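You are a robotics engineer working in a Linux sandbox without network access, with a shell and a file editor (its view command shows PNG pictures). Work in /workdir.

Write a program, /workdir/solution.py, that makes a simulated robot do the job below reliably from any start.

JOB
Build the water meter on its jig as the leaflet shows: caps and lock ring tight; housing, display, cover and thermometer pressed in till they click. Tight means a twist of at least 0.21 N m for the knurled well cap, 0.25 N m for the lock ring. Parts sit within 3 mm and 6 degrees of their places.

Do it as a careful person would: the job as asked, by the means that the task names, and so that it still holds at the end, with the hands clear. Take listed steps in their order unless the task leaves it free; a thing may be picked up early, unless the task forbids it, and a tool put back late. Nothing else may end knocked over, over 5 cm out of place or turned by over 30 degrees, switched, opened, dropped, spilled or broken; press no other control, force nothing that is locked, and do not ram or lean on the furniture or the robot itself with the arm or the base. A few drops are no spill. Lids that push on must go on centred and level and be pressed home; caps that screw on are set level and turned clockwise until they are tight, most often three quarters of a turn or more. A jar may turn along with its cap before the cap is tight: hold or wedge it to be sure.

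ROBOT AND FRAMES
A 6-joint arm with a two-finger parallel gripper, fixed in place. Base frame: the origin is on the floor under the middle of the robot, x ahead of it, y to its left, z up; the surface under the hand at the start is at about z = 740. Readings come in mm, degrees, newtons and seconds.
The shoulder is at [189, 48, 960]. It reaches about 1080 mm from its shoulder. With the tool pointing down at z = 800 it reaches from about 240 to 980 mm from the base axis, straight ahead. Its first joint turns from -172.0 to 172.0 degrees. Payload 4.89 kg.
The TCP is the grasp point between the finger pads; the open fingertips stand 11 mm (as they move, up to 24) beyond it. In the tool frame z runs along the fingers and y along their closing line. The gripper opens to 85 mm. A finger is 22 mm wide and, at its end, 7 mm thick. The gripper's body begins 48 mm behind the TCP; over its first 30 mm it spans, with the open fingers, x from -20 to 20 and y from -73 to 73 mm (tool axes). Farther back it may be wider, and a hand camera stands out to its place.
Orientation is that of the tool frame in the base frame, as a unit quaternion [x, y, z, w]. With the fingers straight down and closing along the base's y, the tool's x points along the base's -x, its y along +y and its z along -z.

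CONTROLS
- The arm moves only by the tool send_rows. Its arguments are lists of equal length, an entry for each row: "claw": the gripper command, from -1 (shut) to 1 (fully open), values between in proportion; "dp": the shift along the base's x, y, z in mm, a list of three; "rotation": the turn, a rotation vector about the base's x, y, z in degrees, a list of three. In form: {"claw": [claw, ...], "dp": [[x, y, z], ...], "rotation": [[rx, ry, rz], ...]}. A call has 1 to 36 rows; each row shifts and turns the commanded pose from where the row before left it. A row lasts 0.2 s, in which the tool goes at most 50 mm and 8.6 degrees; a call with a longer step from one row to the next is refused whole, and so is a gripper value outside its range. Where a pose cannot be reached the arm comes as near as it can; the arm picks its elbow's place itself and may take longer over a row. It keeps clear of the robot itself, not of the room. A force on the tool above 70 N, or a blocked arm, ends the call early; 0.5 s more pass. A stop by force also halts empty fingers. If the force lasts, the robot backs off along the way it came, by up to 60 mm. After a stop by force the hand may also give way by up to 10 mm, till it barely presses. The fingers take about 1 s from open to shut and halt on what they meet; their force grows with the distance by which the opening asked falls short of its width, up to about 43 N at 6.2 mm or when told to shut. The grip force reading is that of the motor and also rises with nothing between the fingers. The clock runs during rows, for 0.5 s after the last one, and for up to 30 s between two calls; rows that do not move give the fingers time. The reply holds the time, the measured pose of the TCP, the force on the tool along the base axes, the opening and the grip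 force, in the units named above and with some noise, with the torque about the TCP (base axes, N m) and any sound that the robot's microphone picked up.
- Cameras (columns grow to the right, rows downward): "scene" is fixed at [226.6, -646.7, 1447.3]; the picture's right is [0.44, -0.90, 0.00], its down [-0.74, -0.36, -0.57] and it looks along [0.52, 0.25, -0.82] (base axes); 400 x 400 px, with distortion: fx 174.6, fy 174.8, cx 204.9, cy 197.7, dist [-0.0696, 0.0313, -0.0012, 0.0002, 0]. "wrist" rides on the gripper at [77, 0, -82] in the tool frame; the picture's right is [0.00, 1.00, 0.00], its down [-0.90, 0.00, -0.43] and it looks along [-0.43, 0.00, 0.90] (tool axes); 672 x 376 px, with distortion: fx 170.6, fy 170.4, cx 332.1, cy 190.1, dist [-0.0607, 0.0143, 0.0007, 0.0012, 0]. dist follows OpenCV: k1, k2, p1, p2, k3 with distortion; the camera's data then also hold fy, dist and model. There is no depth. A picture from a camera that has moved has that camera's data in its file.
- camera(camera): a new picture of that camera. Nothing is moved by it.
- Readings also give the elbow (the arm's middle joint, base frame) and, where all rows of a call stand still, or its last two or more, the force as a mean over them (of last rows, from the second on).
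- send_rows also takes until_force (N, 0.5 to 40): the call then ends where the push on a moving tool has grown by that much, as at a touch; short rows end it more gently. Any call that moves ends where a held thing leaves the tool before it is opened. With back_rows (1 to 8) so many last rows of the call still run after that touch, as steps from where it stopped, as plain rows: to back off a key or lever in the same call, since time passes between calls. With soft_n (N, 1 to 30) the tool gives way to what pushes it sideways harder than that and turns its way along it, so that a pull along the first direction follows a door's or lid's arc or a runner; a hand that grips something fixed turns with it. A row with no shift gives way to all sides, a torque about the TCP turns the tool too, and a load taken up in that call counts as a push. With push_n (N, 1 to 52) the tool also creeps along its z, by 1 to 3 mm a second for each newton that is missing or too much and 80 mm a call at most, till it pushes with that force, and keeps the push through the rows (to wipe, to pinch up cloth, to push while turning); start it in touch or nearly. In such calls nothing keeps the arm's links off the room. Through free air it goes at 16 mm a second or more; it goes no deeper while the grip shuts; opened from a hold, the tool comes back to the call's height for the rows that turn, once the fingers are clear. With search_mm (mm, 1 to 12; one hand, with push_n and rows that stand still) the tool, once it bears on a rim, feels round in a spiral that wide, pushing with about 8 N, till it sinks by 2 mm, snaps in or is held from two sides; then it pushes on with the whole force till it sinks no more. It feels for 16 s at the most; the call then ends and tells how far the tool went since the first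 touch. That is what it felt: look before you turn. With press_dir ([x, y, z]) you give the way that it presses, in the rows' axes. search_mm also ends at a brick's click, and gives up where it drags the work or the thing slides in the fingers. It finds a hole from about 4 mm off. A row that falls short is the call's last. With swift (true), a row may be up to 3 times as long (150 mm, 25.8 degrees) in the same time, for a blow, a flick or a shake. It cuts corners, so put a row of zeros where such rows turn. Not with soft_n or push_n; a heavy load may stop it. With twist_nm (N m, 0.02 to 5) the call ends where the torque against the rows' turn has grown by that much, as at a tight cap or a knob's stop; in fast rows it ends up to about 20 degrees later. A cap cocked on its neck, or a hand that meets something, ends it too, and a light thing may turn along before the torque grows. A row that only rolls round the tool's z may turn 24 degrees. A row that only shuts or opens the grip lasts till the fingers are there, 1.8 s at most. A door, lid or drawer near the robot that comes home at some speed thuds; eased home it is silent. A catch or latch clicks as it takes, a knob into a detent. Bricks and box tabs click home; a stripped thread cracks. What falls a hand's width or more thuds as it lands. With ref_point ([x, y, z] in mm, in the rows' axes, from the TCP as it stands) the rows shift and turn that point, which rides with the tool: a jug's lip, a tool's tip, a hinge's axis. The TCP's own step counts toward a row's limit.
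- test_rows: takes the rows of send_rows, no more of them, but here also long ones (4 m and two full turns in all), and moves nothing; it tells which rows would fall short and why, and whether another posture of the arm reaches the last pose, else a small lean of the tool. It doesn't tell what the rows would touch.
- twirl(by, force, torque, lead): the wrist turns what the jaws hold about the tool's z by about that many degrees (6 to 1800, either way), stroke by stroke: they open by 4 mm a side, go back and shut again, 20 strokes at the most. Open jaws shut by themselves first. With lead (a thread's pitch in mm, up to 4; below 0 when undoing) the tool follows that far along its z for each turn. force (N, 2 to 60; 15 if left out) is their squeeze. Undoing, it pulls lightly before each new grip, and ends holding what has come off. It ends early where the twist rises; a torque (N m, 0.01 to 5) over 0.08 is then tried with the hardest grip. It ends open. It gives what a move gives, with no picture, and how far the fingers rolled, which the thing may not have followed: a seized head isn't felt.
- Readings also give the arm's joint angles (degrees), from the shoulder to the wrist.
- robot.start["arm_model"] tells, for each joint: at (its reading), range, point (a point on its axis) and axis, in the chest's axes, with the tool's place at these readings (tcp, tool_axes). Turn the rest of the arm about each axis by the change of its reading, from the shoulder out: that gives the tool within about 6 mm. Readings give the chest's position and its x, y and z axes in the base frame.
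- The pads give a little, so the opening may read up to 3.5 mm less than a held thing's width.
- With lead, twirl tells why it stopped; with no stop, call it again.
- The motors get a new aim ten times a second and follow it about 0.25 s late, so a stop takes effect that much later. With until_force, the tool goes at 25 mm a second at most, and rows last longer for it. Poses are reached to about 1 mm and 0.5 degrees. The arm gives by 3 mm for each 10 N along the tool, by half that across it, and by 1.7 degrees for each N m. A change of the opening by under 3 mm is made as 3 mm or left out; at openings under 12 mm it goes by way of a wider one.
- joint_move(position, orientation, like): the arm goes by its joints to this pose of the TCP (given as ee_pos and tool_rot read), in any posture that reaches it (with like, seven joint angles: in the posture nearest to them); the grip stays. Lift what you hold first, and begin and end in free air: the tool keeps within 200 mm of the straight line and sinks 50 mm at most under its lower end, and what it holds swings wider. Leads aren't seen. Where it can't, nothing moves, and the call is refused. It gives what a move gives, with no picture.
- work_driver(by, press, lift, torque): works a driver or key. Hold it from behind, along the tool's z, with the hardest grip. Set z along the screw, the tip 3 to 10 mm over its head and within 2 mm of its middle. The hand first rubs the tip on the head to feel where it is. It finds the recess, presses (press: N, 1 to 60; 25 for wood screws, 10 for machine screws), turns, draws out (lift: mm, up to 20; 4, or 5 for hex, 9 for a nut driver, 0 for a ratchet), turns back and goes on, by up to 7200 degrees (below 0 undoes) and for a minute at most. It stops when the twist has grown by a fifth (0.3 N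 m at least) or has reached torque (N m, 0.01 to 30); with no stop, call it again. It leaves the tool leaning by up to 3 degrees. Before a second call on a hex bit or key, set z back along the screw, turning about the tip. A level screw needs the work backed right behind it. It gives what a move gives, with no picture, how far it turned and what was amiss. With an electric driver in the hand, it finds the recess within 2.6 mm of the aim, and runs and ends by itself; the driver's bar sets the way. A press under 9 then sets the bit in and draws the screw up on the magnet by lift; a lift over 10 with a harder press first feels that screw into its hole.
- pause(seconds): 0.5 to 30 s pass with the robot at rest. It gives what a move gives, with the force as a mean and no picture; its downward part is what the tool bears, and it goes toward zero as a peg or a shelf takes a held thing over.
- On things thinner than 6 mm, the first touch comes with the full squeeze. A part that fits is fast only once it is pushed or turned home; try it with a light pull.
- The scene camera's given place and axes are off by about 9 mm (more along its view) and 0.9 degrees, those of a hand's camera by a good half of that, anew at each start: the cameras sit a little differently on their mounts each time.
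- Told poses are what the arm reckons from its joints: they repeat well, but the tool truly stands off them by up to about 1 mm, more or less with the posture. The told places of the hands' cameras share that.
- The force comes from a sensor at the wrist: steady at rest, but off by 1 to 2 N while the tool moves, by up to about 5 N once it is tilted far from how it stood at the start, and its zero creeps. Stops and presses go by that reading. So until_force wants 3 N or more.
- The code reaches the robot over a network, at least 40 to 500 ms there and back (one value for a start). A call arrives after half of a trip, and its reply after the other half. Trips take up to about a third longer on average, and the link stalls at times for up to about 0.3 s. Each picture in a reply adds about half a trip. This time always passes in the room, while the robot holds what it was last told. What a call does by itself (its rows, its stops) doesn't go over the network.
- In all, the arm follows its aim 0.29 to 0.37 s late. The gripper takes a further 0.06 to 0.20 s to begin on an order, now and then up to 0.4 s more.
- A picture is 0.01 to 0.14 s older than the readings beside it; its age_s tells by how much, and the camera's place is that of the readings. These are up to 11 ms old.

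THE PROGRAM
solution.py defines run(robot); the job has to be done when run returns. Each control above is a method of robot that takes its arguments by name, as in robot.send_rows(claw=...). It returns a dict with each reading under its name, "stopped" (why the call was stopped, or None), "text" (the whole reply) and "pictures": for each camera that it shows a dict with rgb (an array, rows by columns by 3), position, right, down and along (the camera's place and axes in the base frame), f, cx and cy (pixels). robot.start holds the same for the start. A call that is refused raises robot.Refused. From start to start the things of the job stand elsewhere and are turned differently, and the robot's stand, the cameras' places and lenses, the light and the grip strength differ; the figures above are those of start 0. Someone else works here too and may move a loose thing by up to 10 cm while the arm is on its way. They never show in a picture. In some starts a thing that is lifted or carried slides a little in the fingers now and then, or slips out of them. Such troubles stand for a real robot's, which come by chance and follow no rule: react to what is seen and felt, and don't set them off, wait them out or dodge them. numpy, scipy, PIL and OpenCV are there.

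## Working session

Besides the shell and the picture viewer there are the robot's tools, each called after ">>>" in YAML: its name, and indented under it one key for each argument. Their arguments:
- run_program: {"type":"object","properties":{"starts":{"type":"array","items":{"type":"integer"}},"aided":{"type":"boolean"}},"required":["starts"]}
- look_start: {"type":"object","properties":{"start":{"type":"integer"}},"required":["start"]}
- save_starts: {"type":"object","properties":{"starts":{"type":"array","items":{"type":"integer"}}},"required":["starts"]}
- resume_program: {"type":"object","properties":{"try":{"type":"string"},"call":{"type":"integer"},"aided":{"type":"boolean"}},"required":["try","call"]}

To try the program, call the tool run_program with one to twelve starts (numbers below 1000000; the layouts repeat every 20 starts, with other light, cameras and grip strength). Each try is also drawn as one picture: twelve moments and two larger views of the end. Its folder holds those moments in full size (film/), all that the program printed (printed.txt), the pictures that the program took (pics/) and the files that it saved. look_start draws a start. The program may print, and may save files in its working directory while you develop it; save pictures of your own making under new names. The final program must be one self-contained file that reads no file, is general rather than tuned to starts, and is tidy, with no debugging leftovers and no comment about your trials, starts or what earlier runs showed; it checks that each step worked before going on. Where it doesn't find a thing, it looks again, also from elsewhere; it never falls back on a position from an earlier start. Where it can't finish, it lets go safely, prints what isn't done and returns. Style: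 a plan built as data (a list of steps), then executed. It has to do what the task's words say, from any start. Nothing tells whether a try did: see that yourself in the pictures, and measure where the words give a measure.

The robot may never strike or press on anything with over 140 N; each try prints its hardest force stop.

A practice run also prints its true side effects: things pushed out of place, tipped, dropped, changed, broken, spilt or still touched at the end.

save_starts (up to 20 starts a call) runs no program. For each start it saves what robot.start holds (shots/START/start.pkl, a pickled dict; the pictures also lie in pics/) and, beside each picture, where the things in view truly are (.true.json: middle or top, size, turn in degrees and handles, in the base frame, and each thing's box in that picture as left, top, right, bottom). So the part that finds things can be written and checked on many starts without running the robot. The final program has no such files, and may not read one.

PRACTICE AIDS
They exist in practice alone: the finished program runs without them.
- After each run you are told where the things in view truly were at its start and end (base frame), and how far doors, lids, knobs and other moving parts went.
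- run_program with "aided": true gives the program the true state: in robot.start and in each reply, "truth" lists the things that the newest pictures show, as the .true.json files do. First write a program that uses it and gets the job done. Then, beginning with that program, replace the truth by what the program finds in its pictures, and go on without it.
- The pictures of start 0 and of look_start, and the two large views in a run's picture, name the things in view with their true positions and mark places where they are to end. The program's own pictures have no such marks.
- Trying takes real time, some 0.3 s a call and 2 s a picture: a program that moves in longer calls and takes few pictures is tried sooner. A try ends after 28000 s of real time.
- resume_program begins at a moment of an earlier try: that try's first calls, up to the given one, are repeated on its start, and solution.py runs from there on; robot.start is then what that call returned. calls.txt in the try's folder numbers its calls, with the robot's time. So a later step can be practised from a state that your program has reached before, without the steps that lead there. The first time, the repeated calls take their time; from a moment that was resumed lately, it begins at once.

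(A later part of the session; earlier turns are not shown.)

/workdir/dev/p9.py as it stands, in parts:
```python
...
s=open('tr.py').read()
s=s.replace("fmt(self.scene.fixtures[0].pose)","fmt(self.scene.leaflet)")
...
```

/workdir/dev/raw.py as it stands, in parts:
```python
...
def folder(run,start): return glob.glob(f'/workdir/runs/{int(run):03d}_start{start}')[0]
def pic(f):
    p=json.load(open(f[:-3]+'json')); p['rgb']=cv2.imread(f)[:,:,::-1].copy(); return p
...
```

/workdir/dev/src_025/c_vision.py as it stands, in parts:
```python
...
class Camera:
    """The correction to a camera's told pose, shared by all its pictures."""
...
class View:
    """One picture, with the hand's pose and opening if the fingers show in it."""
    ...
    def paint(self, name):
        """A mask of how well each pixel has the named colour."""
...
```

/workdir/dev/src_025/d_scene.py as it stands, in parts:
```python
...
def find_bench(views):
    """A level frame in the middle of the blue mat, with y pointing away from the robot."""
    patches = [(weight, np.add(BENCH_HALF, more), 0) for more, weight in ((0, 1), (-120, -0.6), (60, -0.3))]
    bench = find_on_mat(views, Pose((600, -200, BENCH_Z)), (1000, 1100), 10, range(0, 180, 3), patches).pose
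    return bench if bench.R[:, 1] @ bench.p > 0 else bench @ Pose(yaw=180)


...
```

View /workdir/runs/025_start330/film.png

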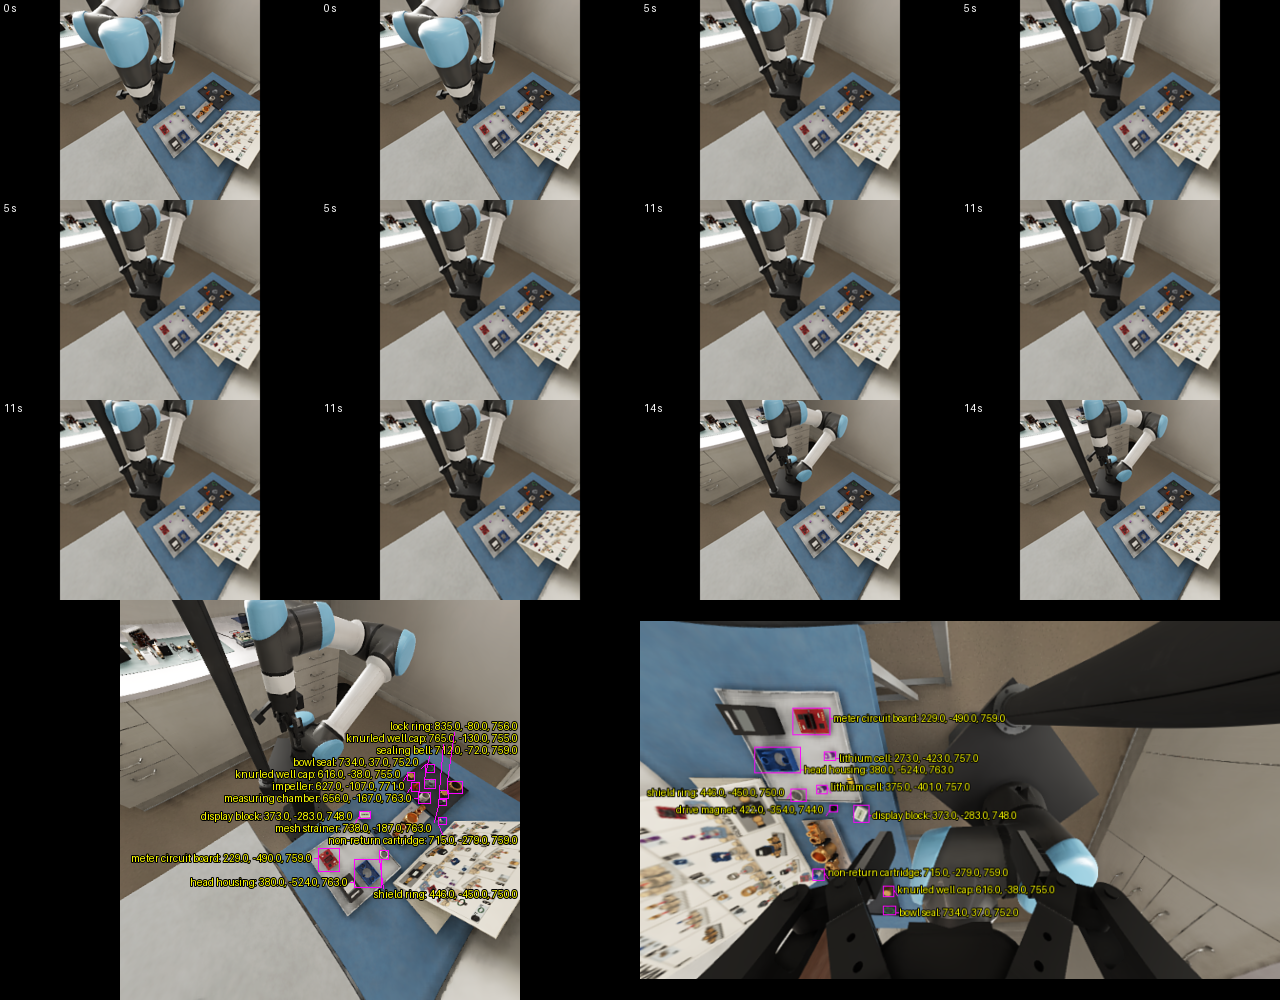

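```bash
cd /workdir/dev; sed -n 60,411p src/d_scene.py
```

```text
    def __init__(self, bench, things):
        self.frame, self.widened = bench, {}
        self.heights = np.full(2 * self.HALF + 1, BENCH_Z + self.BESIDE, np.float32)
        self.heights[self.HALF[0] - BENCH_HALF[0]:self.HALF[0] + BENCH_HALF[0]] = BENCH_Z
        for kind, pose in things:
            points = pose(kind.points())
            np.maximum.at(self.heights, self.cells(points), points[:, 2].astype(np.float32))

    def by_wall(self, *points):
        """Whether a hand or wrist at one of the points could touch the wall behind the bench."""
        return self.frame.inverse(points)[:, 1].max() > WORKING_DEPTH

    def cells(self, points):
        xy = np.clip(self.frame.inverse(points)[..., :2], -self.HALF, self.HALF) + self.HALF
        return tuple(np.moveaxis(np.round(xy).astype(int), -1, 0))

    def at(self, points, margin):
        """The greatest height within `margin` of each point."""
        if margin not in self.widened:
            shape = cv2.MORPH_ELLIPSE if margin < 10 else cv2.MORPH_RECT
            self.widened[margin] = cv2.dilate(self.heights, cv2.getStructuringElement(shape, (2 * margin + 1,) * 2))
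        return self.widened[margin][self.cells(points)]

    def gap(self, points, margin):
        """How far the points could sink before one came within `margin` of a thing's side."""
        return np.min(points[:, 2] - self.at(points, margin))

    def is_ledge(self, points):
        """Whether something stands up under a lesser share of the points."""
        heights = self.at(points, 1)
        return 0.02 < np.mean(heights > heights.min() + 4.5) < 0.6

    def settled(self, kind, pose):
        """The pose tipped and lifted so that the part rests as low as it can."""
        points, middle = kind.points(3), pose(Z * kind.height / 2)
        poses = [pose.turned(angle * way, middle) for angle, way in product(range(0, 43, 6), COMPASS)]
        pose = max(poses, key=lambda pose: self.gap(pose(points), 1))
        return pose - Z * self.gap(pose(points), 1)


relief_of = lru_cache(maxsize=2)(Relief)


def nearest_views(views, point, count=4):
    showing = [view for view in views if view.shows(point[None])[0]]
    return sorted(showing, key=lambda view: np.linalg.norm(view.pose.p - point))[:count]


def best_fit(kind, seeds, views, slack=STANDING):
    poses = [fit(kind, seed, views, slack) for seed in seeds]
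    return best_of([Find(0, kind, None)] + [Find(match(kind, pose, views), kind, pose) for pose in poses])


def print_contrast(kind, pose, views):
    """Positive where the print on a part's top lies as this pose has it, negative where reversed."""
    spots = np.c_[kind.marks, np.full(len(kind.marks), kind.height)]
    return np.mean([sign * weight * view.sample(view.rgb, view.project(pose(spots * (sign, sign, 1) + Y * aside)))
                    for view, sign, (aside, weight) in product(views, (1, -1), ((0, 6), (5, -3), (-5, -3)))])


def slot_contrast(kind, pose, views):
    """Positive where the slots in a part's wall lie as this pose has them, negative where reversed."""
    rim, normals = loop(kind.solids[0].half, 1)
    total = 0
    for view, (sign, z) in product(views, ((1, kind.slots), (-1, kind.height - kind.slots))):
        facing = normals @ unit(pose.inverse(view.pose.p) - Z * kind.height / 2) > 0.3
        brightness = view.sample(view.rgb, view.project(pose(rim + Z * z))).mean(1)
        total += sign * np.abs(brightness - np.roll(brightness, 1))[facing].sum()
    return total


def right_end_up(find, views):
    turned = find.kind.slots and slot_contrast(find.kind, find.pose, views) < 0
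    return find._replace(pose=find.pose @ find.kind.end_for_end) if turned else find


def nudged(pose):
    """A pose and those a little beside it, since a fit can take an edge for its neighbour."""
    return [pose + turn(Z * pose.yaw) @ shift for shift in product((0, -3, 3), (0, -3, 3), (0,))]


def slid(find):
    """Poses next to that of a lying part: shifted along and across it, and turned on the ground."""
    kind, pose = find.kind, find.pose
    along, side = (turn(Z * heading(pose.R[:, 2])) @ way for way in (X, Y))
    shifts = (3 * along, max(6, kind.radius / 4) * along, max(5, kind.radius / 4) * side)
    return [*(pose + sign * shift for shift, sign in product(shifts, (1, -1))),
            *(pose.turned(Z * angle, find.middle) for angle in (-45, -15, 15, 45, -90, 90, 180)),
            pose.turned(Z * 180, pose(Z * np.mean(kind.bulk[0].z)))]


def tipped(find):
    """Poses next to that of a part: tipped to each side, higher or lower, and end for end."""
    return [*(find.pose.turned(12 * way, find.middle) for way in (X, -X, Y, -Y)),
            *(find.pose + Z * rise for rise in (-4, 4)), *find.kind.reversals(find.pose)]


def toppled_seeds(kind, views, frame, half, count, placed):
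    """For each way in which a part can rest off its foot, its likeliest poses on a level frame."""
    for topple, solid in product(kind.topples, kind.bulk):
        resting = kind.resting(topple)
        points = resting(skin((solid,), 1.2)[0])
        low, high = points.min(0), points.max(0)
        middle, is_round = (low + high) / 2, topple == UPSIDE_DOWN and not kind.period
        widest = high[2] if is_round or kind.period and topple[0] % 90 == 0 else middle[2]
        shadow = Solid(tuple((high - low)[:2 - is_round] / 2), (0, widest), solid.side)
        seeds = propose(shadow, views, frame, half, np.arange(0, 1 if is_round else 180, 10), count)
        yield [placed(seed) @ Pose(yaw=yaw) @ (resting - middle * (1, 1, 0))
               for seed, yaw in product(seeds, (0, 180)[:2 - is_round])]


def find_on_mat(views, frame, half, step, yaws, patches):
    """Where, near a level frame, weighted patches (weight, half sizes, middle) best match the blue mat."""
    grid = level_grid(frame, half, step)
    mat = np.max([view.sample(view.paint("mat") & view.clear, view.project(grid)) for view in views], 0)
    reach, finds = step * np.ceil(max(np.hypot(*size) for _, size, _ in patches) / step), []
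    for yaw in yaws:
        xy = level_grid(Pose(yaw=-yaw), (reach, reach), step)[..., :2]
        kernel = np.float32(sum(weight * inside(size, xy - middle) for weight, size, middle in patches))
        scores = cv2.filter2D(mat, -1, kernel / kernel.clip(0).sum())
        finds.append(Find(scores.max(), None, Pose(grid.reshape(-1, 3)[scores.argmax()], yaw=frame.yaw + yaw)))
    return best_of(finds)


def find_bench(views):
    """A level frame in the middle of the blue mat, with y pointing away from the robot."""
    patches = [(weight, np.add(BENCH_HALF, more), 0) for more, weight in ((0, 1), (-120, -0.6), (60, -0.3))]
    bench = find_on_mat(views, Pose((600, -200, BENCH_Z)), (1000, 1100), 10, range(0, 180, 3), patches).pose
    return bench if bench.R[:, 1] @ bench.p > 0 else bench @ Pose(yaw=180)


def find_leaflet(views, jig):
    """The mat shows before its foot and to both sides, but not behind it."""
    width = LEAFLET.solids[0].half[0]
    patches = (1, (width + 16, 15), 0), (-2, (width, 7.5), (0, 7.5))
    score, _, foot, _ = find_on_mat(views, jig @ Pose(Y * 140), (620, 110), 2, range(-14, 15), patches)
    return Find(score, LEAFLET, foot @ Pose(R=turn(X * LEAFLET_LEAN)))


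def find_tray(tray, views, frame):
    """Its last place has the advantage, since the two edges of its rim look alike."""
    kind = tray.kind
    top = kind.solids[0]._replace(top=kind.solids[1].top, hole=())
    rough = best_fit(kind, propose(top, views, frame, (270, 230), np.arange(-30, 31, 2), 3, 3), views)
    return best_of([best_fit(kind, nudged(rough.pose) if rough.pose else [], views).doubted(0.85),
                    best_fit(kind, [tray.pose] if tray.pose else [], views)])


def find_jig(views, bench):
    seeds = propose(JIG.solids[0], views, bench, (260, 260), np.arange(-24, 25, 4), 5, 3)
    return best_fit(JIG, seeds, views, Slack((9, 9, 0), (0, 0, 5)))


class Scene:
    """What is known to be on the bench."""

    def __init__(self, bench):
        self.bench = bench
        self.jig = Thing(JIG, bench @ Pose((0, -60, 0)), seated=True)
        self.trays, self.leaflet = [Thing(WHITE_TRAY), Thing(DARK_TRAY)], Thing(LEAFLET)
        self.stands, self.parts = [], []

    @property
    def frame(self):
        return Pose((*self.jig.pose.p[:2], BENCH_Z), self.jig.pose.R)

    def relief(self, without=None):
        things = (self.jig, self.leaflet, *self.trays, *self.stands, *self.parts)
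        return relief_of(self.bench, tuple((thing.kind, thing.pose) for thing in things
                                           if thing.pose and thing is not without))

    def ground(self, points):
        """The height of the tray, the jig's plate or the bench under points."""
        floors = [(tray.kind.solids[1], tray.pose) for tray in self.trays] + [(JIG.solids[0], self.jig.pose)]
        return BENCH_Z + sum(floor.z[1] * inside(floor.half, pose.inverse(points)[..., :2]) for floor, pose in floors)

    def neighbours(self, point, without=None):
        return [thing for thing in (self.jig, *self.stands, *self.parts) if thing.pose
                and thing is not without and np.linalg.norm(thing.middle - point) < thing.kind.radius + 70]

    def cover(self, point, without=None):
        """The things that may hide something at a point."""
        return [(thing.kind.solids, thing.pose) for thing in self.neighbours(point, without)]

    def shift(self, base, pose):
        """Gives the jig or a tray a new pose, and takes along what stands on it."""
        for thing in (*self.stands, *self.parts):
            if thing.pose and inside(base.kind.solids[0].half, base.pose.inverse(thing.pose.p)[:2]):
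                thing.pose = pose @ base.pose.inverse @ thing.pose
        base.pose = pose

    def sight_jig(self, views):
        cover = [(part.kind.solids, part.pose) for part in self.neighbours(self.jig.middle, self.jig)]
        return fit(JIG, self.jig.pose, views, Slack((4, 4, 0), (0, 0, 2)), (7, 5, 3, 2, 1.5, 1), cover)

    def find_furniture(self, views):
        """Looks for the trays and the leaflet. Tells whether it found them."""
        finds = [find_tray(tray, views, self.frame @ Pose((300 * side, -60, 0)))
                 for tray, side in zip(self.trays, (1, -1))]
        leaflet = find_leaflet(views, self.frame)
        if min(find.score for find in (*finds, leaflet)) < FAIR / 2:
            return False
        self.leaflet.pose = leaflet.pose
        for tray, find in zip(self.trays, finds):
            self.shift(tray, find.pose)
        return True

    def is_free(self, kind, pose):
        """Whether a thing could be there: on the bench, not behind the leaflet and not cutting into another."""
        x, y, _ = self.bench.inverse(pose.p)
        if not inside(np.subtract(BENCH_HALF, 12), (x, y)) or y > WORKING_DEPTH:
            return False
        along, _, before = self.leaflet.pose.inverse(pose.p)
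        if abs(along) < LEAFLET.solids[0].half[0] - 20 and before < 3:
            return False
        core = pose(kind.core)
        gaps = [distance(other.kind.solids if other.seated else other.kind.filled, other.pose.inverse(core))
                for other in self.neighbours(pose.p)]
        return all(np.mean(gap < -0.5) < 0.03 for gap in (core[:, 2] - self.ground(core), *gaps))

    def judged(self, kind, pose, views, slack, without=None):
        """A pose fitted to the pictures nearest to it, with its match.

        Unless it is that of a known part (`without`), it is doubted where little of it shows.
        """
        views = nearest_views(views, pose(Z * kind.height / 2))
        if not views:
            return Find(0, kind, pose)
        cover = self.cover(pose.p, without)
        pose = fit(kind, pose, views, slack, cover=cover)
        if kind.marks and pose.tilt < 60 and print_contrast(kind, pose, views) < -0.015:
            pose = pose @ Pose(yaw=180)
        marks = agreement(kind, pose, views, cover)
        sightings = len(marks) / kind.extent if without is None else len(views) + 1 / 3
        return Find(marks.mean() * min(1, 0.4 + 0.3 * sightings), kind, pose, len(marks))

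    def confirmed(self, part, views):
        """A known part measured anew. A pose beside the expected one has to be clearly better."""
        slack, doubt = (STANDING, 0.9) if part.pose.tilt < 1 else (LYING, 0.7)
        find, *others = (self.judged(part.kind, pose, views, slack, part) for pose in nudged(part.pose))
        return best_of([find, best_of(others).doubted(doubt)])

    def free_poses(self, kind, poses, count):
        return islice((pose for pose in poses if self.is_free(kind, pose)), count)

    def trials(self, kind, poses, views, count):
        """Finds from the first few poses that are free, and from the first that would lean on something."""
        for pose in self.free_poses(kind, poses, count):
            yield self.judged(kind, pose, views, STANDING)
        relief = self.relief()
        rests = (relief.settled(kind, pose) for pose in poses[:12] if relief.is_ledge(pose(kind.points(3))))
        for pose in self.free_poses(kind, rests, count // 2):
            if pose.p[2] < BENCH_Z + TALLEST:
                yield self.judged(kind, pose, views, LOOSE).doubted(0.85)

    def grounded(self, pose):
        return pose + Z * (self.ground(pose.p) - pose.p[2])

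    def upright_finds(self, kind, views, frame, half):
        for stand in {0, -kind.stand.z[0] if kind.stand else 0}:
            seeds = propose(kind.solids[0], views, frame + Z * (stand or 3), half, kind.yaws, 40)
            for find in self.trials(kind, seeds if stand else list(map(self.grounded, seeds)), views, 6):
                yield find
                if FAIR / 2 < find.score < (1 if kind.period else SURE):
                    leaning = self.judged(kind, find.pose, views, LOOSE)
                    if leaning.pose.tilt > 3:
                        yield leaning.doubted(0.92 if kind.period and find.pose.tilt < 1 else 0.75)

    def toppled_finds(self, kind, views, frame, half):
        for poses in toppled_seeds(kind, views, frame + 3 * Z, half, 30, self.grounded):
            yield from (find.doubted(0.9) for find in self.trials(kind, poses, views, 10))

    def perched_finds(self, kind, views, frame, half):
        """Lying in any way on top of the jig and what is built on it."""
        top, finds = max(thing.pose.p[2] + thing.kind.height for thing in (self.jig, *self.parts) if thing.pose), []
        for level in (frame + Z * rise for rise in np.arange(20, top - BENCH_Z + 6, 7)):
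            for poses in (propose(kind.solids[0], views, level, half, kind.yaws, 2),
                          *toppled_seeds(kind, views, level, half, 1, lambda pose: pose)):
                finds += [self.judged(kind, pose, views, LOOSE) for pose in poses]
        finds = sorted(finds, key=lambda find: -find.score)[:6]
        return [self.improved(find, views, tipped, LOOSE).doubted(0.85) for find in finds if find.score > FAIR / 3]

    def improved(self, find, views, neighbours, slack, without=None):
        """Fits a part anew from neighbouring poses, for as long as that helps."""
        find = self.judged(find.kind, find.pose, views, slack, without)
        for _ in range(4):
            better = weightiest(self.judged(find.kind, pose, views, slack, without) for pose in neighbours(find))
            if better.weight < 1.02 * find.weight:
                break
            find = better
        return find

    def or_leaning(self, find, views, without=None):
        """The find, or the same part leaning on something if the pictures clearly prefer that."""
        if find.score < FAIR / 3:
            return find
        leaning = self.improved(find, views, tipped, LOOSE, without)
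        angle = angle_between(leaning.pose.R[:, 2], find.pose.R[:, 2])
        return weightiest([find, leaning.doubted(0.85)]) if angle > 3 or leaning.score > 1.5 * find.score else find

    def best_apart(self, finds):
        """Of the finds that are possible, the weightiest at each spot; the best of these first."""
        finds = [find for find in finds if self.is_free(find.kind, find.pose)]
        return sorted((find for find in finds if find is weightiest(
            rival for rival in finds if np.linalg.norm(rival.middle - find.middle) < 13)), key=lambda f: -f.score)

    def inspect(self, kind, place, views):
        """How the part lies at each spot near that place where close pictures may show one."""
        frame, half = Pose((*place[:2], BENCH_Z), self.frame.R), (36 + kind.radius,) * 2
        finds = list(self.upright_finds(kind, views, frame, half)) if kind.stands else []
        if distance(JIG.solids[1:], self.jig.pose.inverse(np.r_[place[:2], BENCH_Z + 30])) < 45:
            finds += self.perched_finds(kind, views, frame, half)
        toppled = sorted(self.toppled_finds(kind, views, frame, half), key=lambda find: -find.score)
        finds += [self.improved(find, views, slid, STANDING).doubted(0.9) for find in toppled[:4]]
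        for find in finds[:] if UPSIDE_DOWN in kind.topples else ():
            if find.score > FAIR and abs(find.pose.R[2, 2]) > 0.98:
                spot = self.grounded(Pose(find.middle, yaw=find.pose.yaw))
                poses = [spot @ kind.end_for_end] + [spot] * kind.stands
                finds += [self.judged(kind, pose, views, STANDING) for pose in poses]
        finds += [self.or_leaning(find, views) for find in self.best_apart(finds)[:2]]
        return [right_end_up(find, views) for find in self.best_apart(dict.fromkeys(finds))]

    def lost(self, kind):
        return [thing for thing in self.parts if thing.kind is kind and not thing.pose]

    def lost_kinds(self):
        return list(dict.fromkeys(thing.kind for thing in self.parts if not thing.pose))

    def trust(self, find):
        """A find's score, but less at a place where its kind has been lost again and again."""
        losses = sum(part.losses_near(find.middle) for part in self.lost(find.kind))
        return find.score * 0.8 ** max(0, losses - 1)

    def assign(self, finds, least):
        """Gives the best finds to lost parts of their kinds."""
        for find in sorted(finds, key=self.trust, reverse=True):
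            _, kind, pose, _ = find
            if self.trust(find) > least and self.lost(kind) and self.is_free(kind, pose):
                part = self.lost(kind)[0]
                part.pose = pose
                if kind.stand and not part.lost_at and abs(pose.p[2] + kind.stand.z[0] - BENCH_Z) < 2:
                    self.stands.append(Thing(Kind("stand", (kind.stand,)), pose))

    def leads(self, finds, count):
        """The places of the best few finds that lie apart and are not taken."""
        leads = []
        for find in sorted(finds, key=self.trust, reverse=True):
            promising = find.score > max([FAIR] + [self.trust(lead) for lead in leads]) / 3
            apart = all(np.linalg.norm(find.middle - lead.middle) > 25 for lead in leads)
            if promising and apart and self.is_free(find.kind, find.pose):
                leads.append(find)
        return [lead.middle for lead in leads[:count]]
```

```bash
cd /workdir/dev; cat raw.py; grep -ln "find_bench" *.py; ls ../shots | tr '\n' ' '
```

```text
"""pictures of an untraced try"""
from vt import *
import glob,json,os
def folder(run,start): return glob.glob(f'/workdir/runs/{int(run):03d}_start{start}')[0]
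def pic(f):
    p=json.load(open(f[:-3]+'json')); p['rgb']=cv2.imread(f)[:,:,::-1].copy(); return p
def files(run,start): return sorted(glob.glob(folder(run,start)+'/pics/*_wrist.png'),key=lambda f:int(os.path.basename(f).split('_')[0]))
def mk(f,cam,width=85):
    p=pic(f); v=View(p,cam,None,width); v.hand=v.told@TOLD_MOUNT.inverse; v.raw=p['rgb']; v.n=int(os.path.basename(f).split('_')[0]); return v
def survey(run,start,furniture=True):
    fs=files(run,start); cam=Camera()
    bench=find_bench([View(pic(fs[0].replace('wrist','scene')),Camera()),View(pic(fs[0]),cam)]); sc=Scene(bench)
    for k in range(1,6):
        jig=find_jig([mk(fs[k],cam)],bench)
        if jig.score>GOOD: break
    sc.jig.pose=jig.pose; views=[mk(f,cam) for f in fs[k+1:k+14]]
    calibrate(cam,[sc.jig],views,(8,6,5,4,4,3,3,2,2,1.5,1))
    sc.over=mk(fs[k],cam)
    if furniture:
        sc.find_furniture(views); calibrate(cam,[sc.jig,*sc.trays],views,(2,1.5,1,1))
    return sc,cam,views,fs
S.py
p2.py
raw.py
sol_022.py
sol_023.py
sol_025.py
t10.py
t22.py
t4.py
0 1 10 11 12 13 14 15 16 17 18 19 2 3 4 5 6 7 8 9 
```

```bash
cd /workdir/dev; cat t22.py | head -40; grep -n "def paint" -B3 -A22 src/c_vision.py; grep -n "PAINTS\|\"mat\"" src/*.py; grep -n "^class View" -A50 src/c_vision.py; grep -n "BENCH_HALF =" src/*
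```

```text
from t16 import *
def start_views(d):
    out=[]
    for c in('scene','wrist'):
        p=json.load(open(d+f'/pics/000_{c}.json')); p['rgb']=cv2.imread(d+f'/pics/000_{c}.png')[:,:,::-1].copy(); out.append(View(p,Camera()))
    return out
if __name__=='__main__':
  for d in sorted(glob.glob('/workdir/runs/01[67]_start*')):
    run,s=d.split('/')[-1].split('_start')
    try: t=Try(run,s); ns=[n for n,e in t.meta.items() if e['tag'].strip()=='take_bearings'][1:14]; V=[t.view(n) for n in ns]; assert len(V)>10
    except Exception as e: continue
    b=t.jig.inverse@find_bench(start_views(d))
    g=t.jig(np.array([(x,y,0) for x in range(-100,101,10) for y in range(-200,-80,10)]))
    h=np.vstack([cv2.cvtColor(v.sample(v.rgb,v.project(g[v.shows(g)]))[None],cv2.COLOR_RGB2HSV)[0] for v in V if v.shows(g).any()])
    # back edge of the mat at both ends, seen in the sweep
    e=[]
    for x in(-430,430):
        line=t.jig(np.array([(x,y,0) for y in range(200,480,2)])); m=np.max([v.sample(v.paint('mat')*v.clear,v.project(line)) for v in V],0); e.append(200+2*int((m>.5).sum()))
    print(s,b.p[:2].round(),round(b.yaw,1),'mat',np.percentile(h,[25,75],axis=0).T.round(2).tolist(),'back',e,'jig',t.jig.p[:2].round())
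88-    def shows(self, points):
89-        return self.sample(self.clear, self.project(points)) > 0.99
90-
91:    def paint(self, name):
92-        """A mask of how well each pixel has the named colour."""
93-        if name not in self.paints:
94-            hue, saturation, value = cv2.split(cv2.cvtColor(self.rgb, cv2.COLOR_RGB2HSV))
95-            hues, saturations, values = PAINTS[name]
96-            misses = [(np.abs(wrap(hue - np.mean(hues))) - (hues[1] - hues[0]) / 2) / 10,
97-                      (saturations[0] - saturation) / 0.1, (saturation - saturations[1]) / 0.1,
98-                      (values[0] - value) / 0.1, (value - values[1]) / 0.1]
99-            self.paints[name] = np.uint8(255 * np.clip(1 - np.max(misses, 0), 0, 1))
100-        return self.paints[name]
101-
102-    def edges(self, kind, pose, span, cover=()):
103-        """Looks up to `span` pixels to both sides of the model's edges for the picture's.
104-
105-        Gives the edge points, each one's movement in the picture per mm, the offset of the edge
106-        found, and how distinct that is. `cover` lists (solids, pose) that may be in front.
107-        """
108-        points, ways = outline(kind.solids, pose.inverse(self.pose.p), kind.spacing)
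109-        points, ways = pose(points), ways @ pose.R.T
110-        seen = self.shows(points) if len(points) else np.zeros(0, bool)
111-        for solids, place in cover:
112-            seen &= ~hidden(solids, place.inverse(points), place.inverse(self.pose.p))
113-        points, ways = points[seen], ways[seen]
src/c_vision.py:5:PAINTS = {
src/c_vision.py:12:    "mat": ((190, 230), (0.27, 1), (0.15, 1)),
src/c_vision.py:95:            hues, saturations, values = PAINTS[name]
src/d_scene.py:174:    mat = np.max([view.sample(view.paint("mat") & view.clear, view.project(grid)) for view in views], 0)
35:class View:
36-    """One picture, with the hand's pose and opening if the fingers show in it."""
37-
38-    def __init__(self, picture, camera, hand=None, width=85):
39-        axes = np.array([picture["right"], picture["down"], picture["along"]], float).T
40-        self.told = Pose(picture["position"], Rotation.from_matrix(axes).as_matrix())
41-        self.focal = np.array([picture["f"], picture.get("fy", picture["f"])])
42-        self.centre = np.array([picture["cx"], picture["cy"]])
43-        self.dist = picture.get("dist", np.zeros(5))
44-        self.camera, self.hand, self.width = camera, hand, width
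45-        self.rgb = cv2.GaussianBlur(np.asarray(picture["rgb"], np.float32) / 255, (0, 0), 0.6)
46-        self.paints = {}
47-
48-    @property
49-    def pose(self):
50-        return self.told @ self.camera.mount
51-
52-    def project(self, points):
53-        q = self.pose.inverse(points)
54-        xy = q[..., :2] / np.maximum(q[..., 2:], 1e-3)
55-        x, y = xy[..., 0], xy[..., 1]
56-        r2 = x * x + y * y
57-        k1, k2, p1, p2, k3 = self.dist
58-        radial = 1 + r2 * (k1 + r2 * (k2 + r2 * k3))
59-        bent = np.stack([x * radial + 2 * p1 * x * y + p2 * (r2 + 2 * x * x),
60-                         y * radial + 2 * p2 * x * y + p1 * (r2 + 2 * y * y)], -1)
61-        return np.where(r2[..., None] < 6, bent * self.focal + self.centre, -99)
62-
63-    def sample(self, image, pixels, how=cv2.INTER_LINEAR):
64-        pixels = np.asarray(pixels, np.float32)
65-        if pixels.ndim == 2:
66-            return self.sample(image, pixels[:, None], how)[:, 0]
67-        values = cv2.remap(image, pixels, None, how)
68-        return values / np.float32(255) if values.dtype == np.uint8 else values
69-
70-    @cached_property
71-    def clear(self):
72-        """A mask of where the picture shows the room: not on the hand, nor along the border."""
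73-        mask = np.zeros(self.rgb.shape[:2], np.uint8)
74-        mask[3:-3, 3:-3] = 255
75-        for solid in hand_solids(self.width)[:-2] if self.hand else ():
76-            pixels = self.project(self.hand(skin((solid,), 4)[0]))
77-            if (pixels[:, 0] > -99).any():
78-                hull = cv2.convexHull(pixels[pixels[:, 0] > -99].astype(np.int32))
79-                cv2.fillPoly(mask, [hull], 0)
80-                cv2.polylines(mask, [hull], True, 0, 6)
81-        return mask
82-
83-    @cached_property
84-    def grain(self):
85-        """The usual difference between neighbouring pixels."""
src/a_geometry.py:21:BENCH_HALF = (540, 320)
```

```bash
cd /workdir/dev; cat > t86.py <<'E'
from raw import *
import sys
d=folder(25,330)
vs=[View(pic(d+'/pics/000_scene.png'),Camera()),View(pic(d+'/pics/000_wrist.png'),Camera())]
b=find_bench(vs); print(b.p,b.yaw)
ims=[]
for v in vs:
    m=(v.paint('mat')&v.clear)
    im=pic(d+'/pics/000_%s.png'%('scene' if v is vs[0] else 'wrist'))['rgb']
    o=im.copy(); o[m]=(255,0,0)
    x=np.hstack([im,o]); ims.append(np.pad(x,((0,0),(0,1344-x.shape[1]),(0,0))))
cv2.imwrite('a.png',np.vstack(ims)[:,:,::-1])
E
python3 t86.py
```

```text
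[-370.  800.  740.] 99.0
```

View /workdir/dev/a.png

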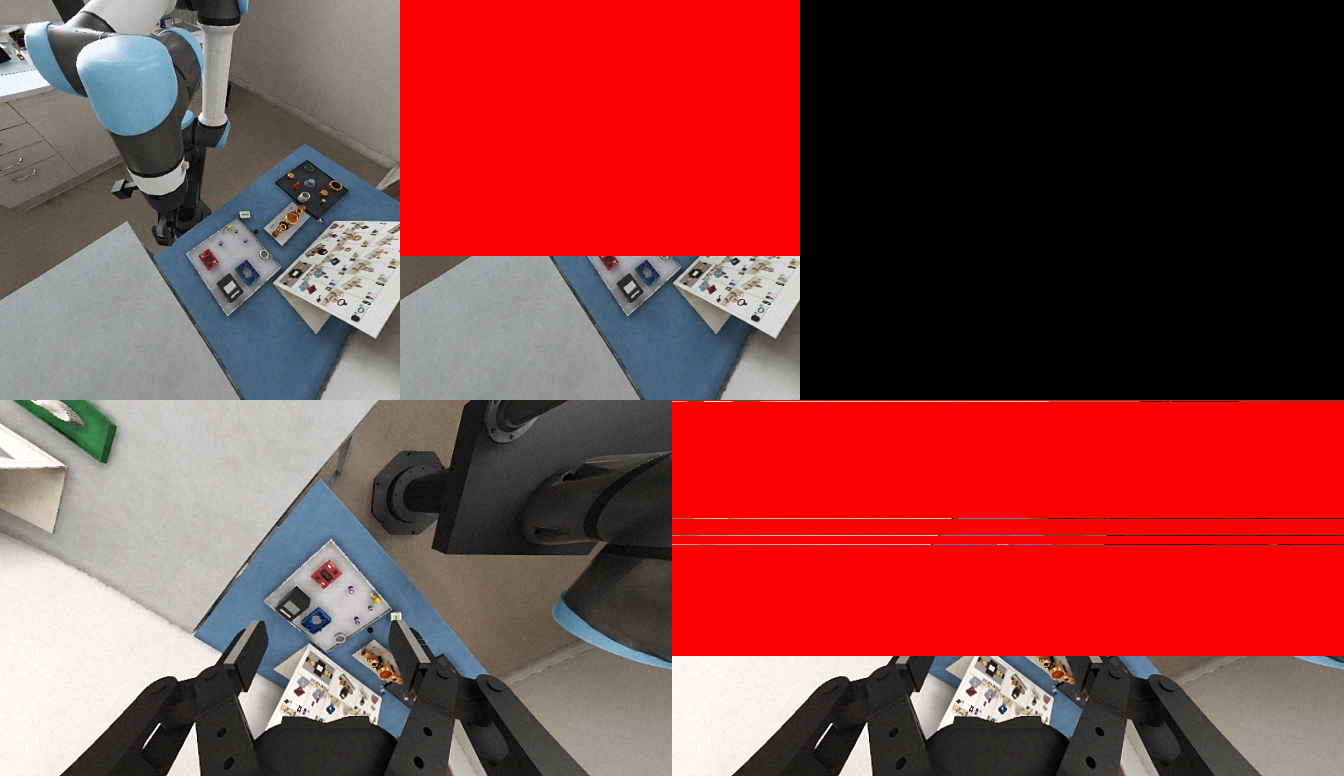

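>>> save_starts:
  starts: [1000,1001,1002,1003,1004,1005,1006,1007,1008,1009,1010,1011,1012,1013,1014,1015,1016,1017,1018,1019]

```text
shots/1000: start.pkl, pics/000_scene.true.json, pics/000_wrist.true.json
shots/1001: start.pkl, pics/000_scene.true.json, pics/000_wrist.true.json
shots/1002: start.pkl, pics/000_scene.true.json, pics/000_wrist.true.json
shots/1003: start.pkl, pics/000_scene.true.json, pics/000_wrist.true.json
shots/1004: start.pkl, pics/000_scene.true.json, pics/000_wrist.true.json
shots/1005: start.pkl, pics/000_scene.true.json, pics/000_wrist.true.json
shots/1006: start.pkl, pics/000_scene.true.json, pics/000_wrist.true.json
shots/1007: start.pkl, pics/000_scene.true.json, pics/000_wrist.true.json
shots/1008: start.pkl, pics/000_scene.true.json, pics/000_wrist.true.json
shots/1009: start.pkl, pics/000_scene.true.json, pics/000_wrist.true.json
shots/1010: start.pkl, pics/000_scene.true.json, pics/000_wrist.true.json
shots/1011: start.pkl, pics/000_scene.true.json, pics/000_wrist.true.json
shots/1012: start.pkl, pics/000_scene.true.json, pics/000_wrist.true.json
shots/1013: start.pkl, pics/000_scene.true.json, pics/000_wrist.true.json
shots/1014: start.pkl, pics/000_scene.true.json, pics/000_wrist.true.json
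shots/1015: start.pkl, pics/000_scene.true.json, pics/000_wrist.true.json
shots/1016: start.pkl, pics/000_scene.true.json, pics/000_wrist.true.json
shots/1017: start.pkl, pics/000_scene.true.json, pics/000_wrist.true.json
shots/1018: start.pkl, pics/000_scene.true.json, pics/000_wrist.true.json
shots/1019: start.pkl, pics/000_scene.true.json, pics/000_wrist.true.json
```

```bash
cd /workdir/dev; cat src/e_arm.py; cat t70.py t71.py; grep -n "^DISPLAY" -A12 src/b_models.py; grep -n "^BOARD" -A10 src/b_models.py
```

```text
# ---------------------------------------------------------------- the arm

FINGERS_DOWN = np.diag([-1.0, 1.0, -1.0])
TOLD_MOUNT = Pose((77, 0, -82), turn(Y * -25.47) @ turn(Z * 90))
SHOULDER = np.array([60, 0, 960])
REACH = (190, 800)          # from the shoulder to the forearm's end


def pointing(yaw, tilt=0):
    """A hand orientation: yaw 0 has the camera on the -x side, and a positive tilt lowers it."""
    return turn(Z * yaw) @ turn(Y * -tilt) @ FINGERS_DOWN


def yaw_and_lean(R):
    """Splits a hand orientation into a turn about the vertical and a lean that follows it."""
    axis = np.cross(-Z, R[:, 2])
    lean = unit(axis) * angle_between(-Z, R[:, 2])
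    return heading((turn(-lean) @ R @ FINGERS_DOWN)[:, 0]), lean


class Posture:
    """How the arm stands for a pose of the hand: its first and last joint, and the wrist's links."""

    def __init__(self, hand):
        wrist = hand(Z * -242)
        out = wrist - SHOULDER
        self.swing = heading(out) - np.degrees(np.arcsin(133.3 / max(np.hypot(*out[:2]), 134)))
        across = turn(Z * self.swing) @ Y
        link = unit(np.cross(hand.R[:, 2], across))
        self.roll = angle_between(-link, hand.R[:, 0])
        self.joints = np.array([wrist, wrist - 100 * link, wrist - 100 * link - 133.3 * across])
        self.stretch = np.linalg.norm(self.joints[-1] - SHOULDER)


class Arm:
    """Moves the hand and keeps the newest readings."""

    def __init__(self, robot):
        self.robot = robot
        self.wrist_camera = Camera()
        self.clicked = self.holding = False
        self.note(robot.start)
        self.aim, self.opening, self.idle_force = self.pose, self.width, 0

    def note(self, reading):
        self.reading = reading
        self.pose = Pose(reading["ee_pos"], Rotation.from_quat(reading["tool_rot"]).as_matrix())
        self.width, self.roll = reading["width"], reading["joint angles"][6]
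        self.clicked |= any(sound in reading["text"].partition("heard")[2] for sound in ("snap", "click"))

    @staticmethod
    def path(start, goal, step):
        """Poses from start to goal, turning the way that keeps the last joint within its range."""
        (yaw, lean), (last_yaw, last_lean) = yaw_and_lean(start.R), yaw_and_lean(goal.R)
        turning = wrap(last_yaw - yaw)
        if abs(turning) > 15:
            swing, last_swing = Posture(start).swing, Posture(goal).swing
            turning = last_swing + wrap(last_yaw - last_swing) - swing - wrap(yaw - swing)
        angle = abs(turning) + np.linalg.norm(last_lean - lean)
        count = int(np.ceil(max(np.linalg.norm(goal.p - start.p) / step, angle / 8, 1)))
        return [Pose(start.p + s * (goal.p - start.p),
                     turn(lean + s * (last_lean - lean)) @ pointing(yaw + s * turning))
                for s in np.arange(1, count + 1) / count]

    def send(self, poses, **options):
        """Runs through the poses, a row each. Tells whether something stopped it early."""
        for first in range(0, len(poses), 36):
            chain = [self.aim, *poses[first:first + 36]]
            try:
                self.note(self.robot.send_rows(
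                    claw=[float(np.clip(self.opening / 42.5 - 1, -1, 1))] * (len(chain) - 1),
                    dp=[(b.p - a.p).tolist() for a, b in zip(chain, chain[1:])],
                    rotation=[turn_of(b.R @ a.R.T).tolist() for a, b in zip(chain, chain[1:])], **options))
            except self.robot.Refused as refusal:
                raise Trouble(f"a move was refused ({refusal})")
            self.aim = chain[-1]
            if self.reading["stopped"] or "out of reach" in self.reading["text"]:
                self.aim = self.pose
                if self.holding and "left the tool" in (self.reading["stopped"] or ""):
                    self.holding = False
                    raise Trouble("it slipped out of the fingers")
                return True
        return False

    def follow(self):
        """Draws the reckoned aim toward the measured pose, so that errors don't add up."""
        miss = self.pose.p - self.aim.p
        share = 0.6 if np.linalg.norm(miss) < 1.2 else 1
        self.aim = self.aim.turned(0.5 * turn_of(self.pose.R @ self.aim.R.T), self.aim.p) + share * miss

    def move(self, *goals):
        poses = []
        for goal in goals:
            poses += self.path(poses[-1] if poses else self.aim, goal, 40)
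        if self.send(poses + poses[-1:]):
            if "out of reach" in self.reading["text"]:
                raise OutOfReach("it is out of the arm's reach")
            raise Trouble(f"the arm was stopped ({self.reading['stopped']})")
        self.follow()
        self.idle_force = self.reading["ft_force"][2]

    def feel(self, shift, force=4, step=2):
        """Moves until it touches something with that force. Tells whether it did."""
        return self.send(self.path(self.aim, self.aim + shift, step), until_force=force)

    def push(self, force, rows=8, **options):
        self.send([self.aim] * rows, push_n=float(np.clip(force + self.idle_force, 1, 52)),
                  press_dir=[0, 0, -1], **options)
        self.aim = self.pose

    def grip(self, opening):
        self.opening = opening
        self.send([self.aim] * 3)

    def open(self, more):
        self.holding = False
        self.grip(self.width + more)
        self.follow()

    def look(self):
        view = View(self.robot.camera(camera="wrist")["pictures"]["wrist"], self.wrist_camera, width=self.width)
        view.hand = view.told @ TOLD_MOUNT.inverse
        return view
from raw import *
import sys
run,start=sys.argv[1:3]
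sc,cam,views,fs=survey(run,start)
print('mount',cam.mount.p,turn_of(cam.mount.R),'jig',sc.jig.pose.p,sc.jig.pose.yaw,[ (t.pose.p,t.pose.yaw) for t in sc.trays])
for f in fs[14:]:
    v=mk(f,cam); q=sc.frame.inverse(v.hand.p); print(v.n,np.round(q).astype(int).tolist(),round(angle_between(v.hand.R[:,2],-Z)),end=' | ')
from raw import *
import sys
run,start=sys.argv[1:3]
sc,cam,views,fs=survey(run,start)
F={int(os.path.basename(f).split('_')[0]):f for f in fs}
ims=[]
for a in sys.argv[3:]:
    n,*p=a.split(':'); v=mk(F[int(n)],cam)
    size=float(p[3]) if len(p)>3 else 110
    P=sc.frame([float(x) for x in p[:3]]) if p else np.r_[(v.hand.p+v.hand.R[:,2]*(v.hand.p[2]-750)/-v.hand.R[2,2])]
    ims.append(label(cv2.resize(crop(v,P,size,size/260),(260,260)),n))
while len(ims)%5: ims.append(ims[0]*0)
cv2.imwrite('a.png',np.vstack([np.hstack(ims[i:i+5]) for i in range(0,len(ims),5)])[:,:,::-1])
155:DISPLAY = Kind("display block", (
156-    Solid((22, 15), (9, 17), "pale", "grey"), Solid((13, 5.5), (0, 9), "", "dark", "b"),
157-    Solid((18.8, 11), (17, 17.01), edges="t")),
158-    (Hold(10, 29.9), Hold(14, 29.9), Hold(13, 44, ALONG_X), Hold(10, 44, ALONG_X), Hold(2, 11)),
159-    180, ((4.4, -1), (4.4, 0), (4.4, 1), (-9.7, 1.3)), topples=((37, 0, 0), ON_END, UPSIDE_DOWN))
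160-COVER = Kind("head cover", (
161-    Solid((29, 39), (38, 40), "dark", "dark", "thu", (19.7, 12.8)), Solid((19.7, 12.8), (38.5, 39.5), edges=""),
162-    Solid((29, 39), (0, 38), "", "dark", "bs", (26.5, 36.5))),
163-    (Hold(18, 58, ALONG_X), Hold(29, 58, ALONG_X), Hold(24, 78)),
164-    180, ((-12, 26), (-6, 26), (0, 26), (6, 26), (12, 26)), topples=(ON_SIDE, ON_END, UPSIDE_DOWN))
165-THERMOMETER = Kind("plug-in thermometer", (
166-    Solid((7,), (18.8, 37.5), "yellow", "yellow"), Solid((7,), (16, 18.8), "", "dark", "bs"),
167-    Solid((7,), (12.5, 16), "", "yellow", "bs"), Solid((2.7,), (0, 12.5), "", "grey", "s")),
150:BOARD = Kind("meter circuit board", (
151-    Solid((25.4, 34), (0, 2), "red", "red", "tb"),
152-    Solid((16, 8.7), (2, 11), "dark", "dark", hole=(13.5, 5.9))),
153-    (Hold(8.5, 16.8), Hold(1, 50.8, ALONG_X), Hold(1, 68)), 180, stand=Solid((25, 34), (-14, 0)),
154-    topples=((72, 0, 0), UPSIDE_DOWN))
155-DISPLAY = Kind("display block", (
156-    Solid((22, 15), (9, 17), "pale", "grey"), Solid((13, 5.5), (0, 9), "", "dark", "b"),
157-    Solid((18.8, 11), (17, 17.01), edges="t")),
158-    (Hold(10, 29.9), Hold(14, 29.9), Hold(13, 44, ALONG_X), Hold(10, 44, ALONG_X), Hold(2, 11)),
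159-    180, ((4.4, -1), (4.4, 0), (4.4, 1), (-9.7, 1.3)), topples=((37, 0, 0), ON_END, UPSIDE_DOWN))
160-COVER = Kind("head cover", (
```

```bash
cd /workdir/dev; tail -75 ../runs/025_start331/calls.txt | awk '{printf "%s %s %s | ", $1,$2,$4}'; echo; python3 t70.py 25 331 | tail -c 700; ls ../runs/025_start331 ../runs/025_start331/film
```

```text
366 795.2 send_rows | 367 796.5 send_rows | 368 796.6 camera | 369 801.0 send_rows | 370 802.2 send_rows | 371 802.2 camera | 372 803.6 send_rows | 373 804.9 send_rows | 374 806.7 send_rows | 375 808.0 send_rows | 376 813.6 send_rows | 377 814.7 send_rows | 378 816.8 send_rows | 379 816.8 camera | 380 820.1 send_rows | 381 822.4 send_rows | 382 824.1 send_rows | 383 825.5 send_rows | 384 825.5 camera | 385 832.3 send_rows | 386 833.5 send_rows | 387 833.5 camera | 388 834.9 send_rows | 389 836.4 send_rows | 390 838.3 send_rows | 391 839.7 send_rows | 392 844.6 send_rows | 393 845.8 send_rows | 394 847.6 send_rows | 395 849.2 send_rows | 396 851.5 send_rows | 397 853.9 send_rows | 398 856.2 send_rows | 399 858.6 send_rows | 400 860.3 send_rows | 401 861.6 send_rows | 402 861.7 camera | 403 868.3 send_rows | 404 869.5 send_rows | 405 869.5 camera | 406 870.9 send_rows | 407 872.6 send_rows | 408 875.0 send_rows | 409 876.4 send_rows | 410 881.3 send_rows | 411 882.5 send_rows | 412 885.8 send_rows | 413 887.3 send_rows | 414 889.6 send_rows | 415 892.0 send_rows | 416 894.3 send_rows | 417 896.1 send_rows | 418 897.4 send_rows | 419 897.5 camera | 420 903.3 send_rows | 421 904.4 send_rows | 422 904.5 camera | 423 905.8 send_rows | 424 907.4 send_rows | 425 909.3 send_rows | 426 910.7 send_rows | 427 914.4 send_rows | 428 915.6 send_rows | 429 918.5 send_rows | 430 921.6 send_rows | 431 926.1 send_rows | 432 927.6 send_rows | 433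 930.0 send_rows | 434 932.3 send_rows | 435 934.7 send_rows | 436 936.4 send_rows | 437 937.7 send_rows | 438 937.8 camera | 439 939.2 send_rows | 440 941.8 send_rows | 
10, 77] 0 | 341 [-1, 1, 114] 0 | 343 [-1, 0, 110] 1 | 354 [7, -4, 145] 0 | 357 [149, -103, 123] 0 | 359 [349, -103, 124] 0 | 361 [350, 47, 123] 0 | 363 [149, 47, 123] 0 | 365 [-17, -12, 143] 0 | 367 [-11, -7, 147] 30 | 369 [0, 66, 124] 0 | 372 [9, -7, 147] 30 | 374 [16, -11, 143] 0 | 376 [-151, 47, 125] 0 | 378 [-350, 47, 124] 0 | 380 [-351, -102, 124] 0 | 382 [-151, -103, 123] 0 | 385 [235, -150, 71] 0 | 396 [2, 25, 169] 0 | 399 [318, 87, 67] 0 | 407 [2, -29, 134] 0 | 412 [2, -30, 168] 0 | 415 [356, -115, 66] 0 | 424 [2, -2, 145] 0 | 429 [2, -2, 185] 0 | 432 [128, -170, 64] 6 | 448 [1, -2, 192] 0 | 451 [302, -115, 61] 30 | 465 [100, -12, 125] 60 | 469 [357, 10, 78] 0 | 485 [2, -1, 186] 1 | ../runs/025_start331:
calls.txt
film
film.png
pics
printed.txt
solution.py

../runs/025_start331/film:
00_0s.png
01_23s.png
02_81s.png
03_135s.png
04_173s.png
05_220s.png
06_283s.png
07_356s.png
08_442s.png
09_619s.png
10_770s.png
11_942s.png
```

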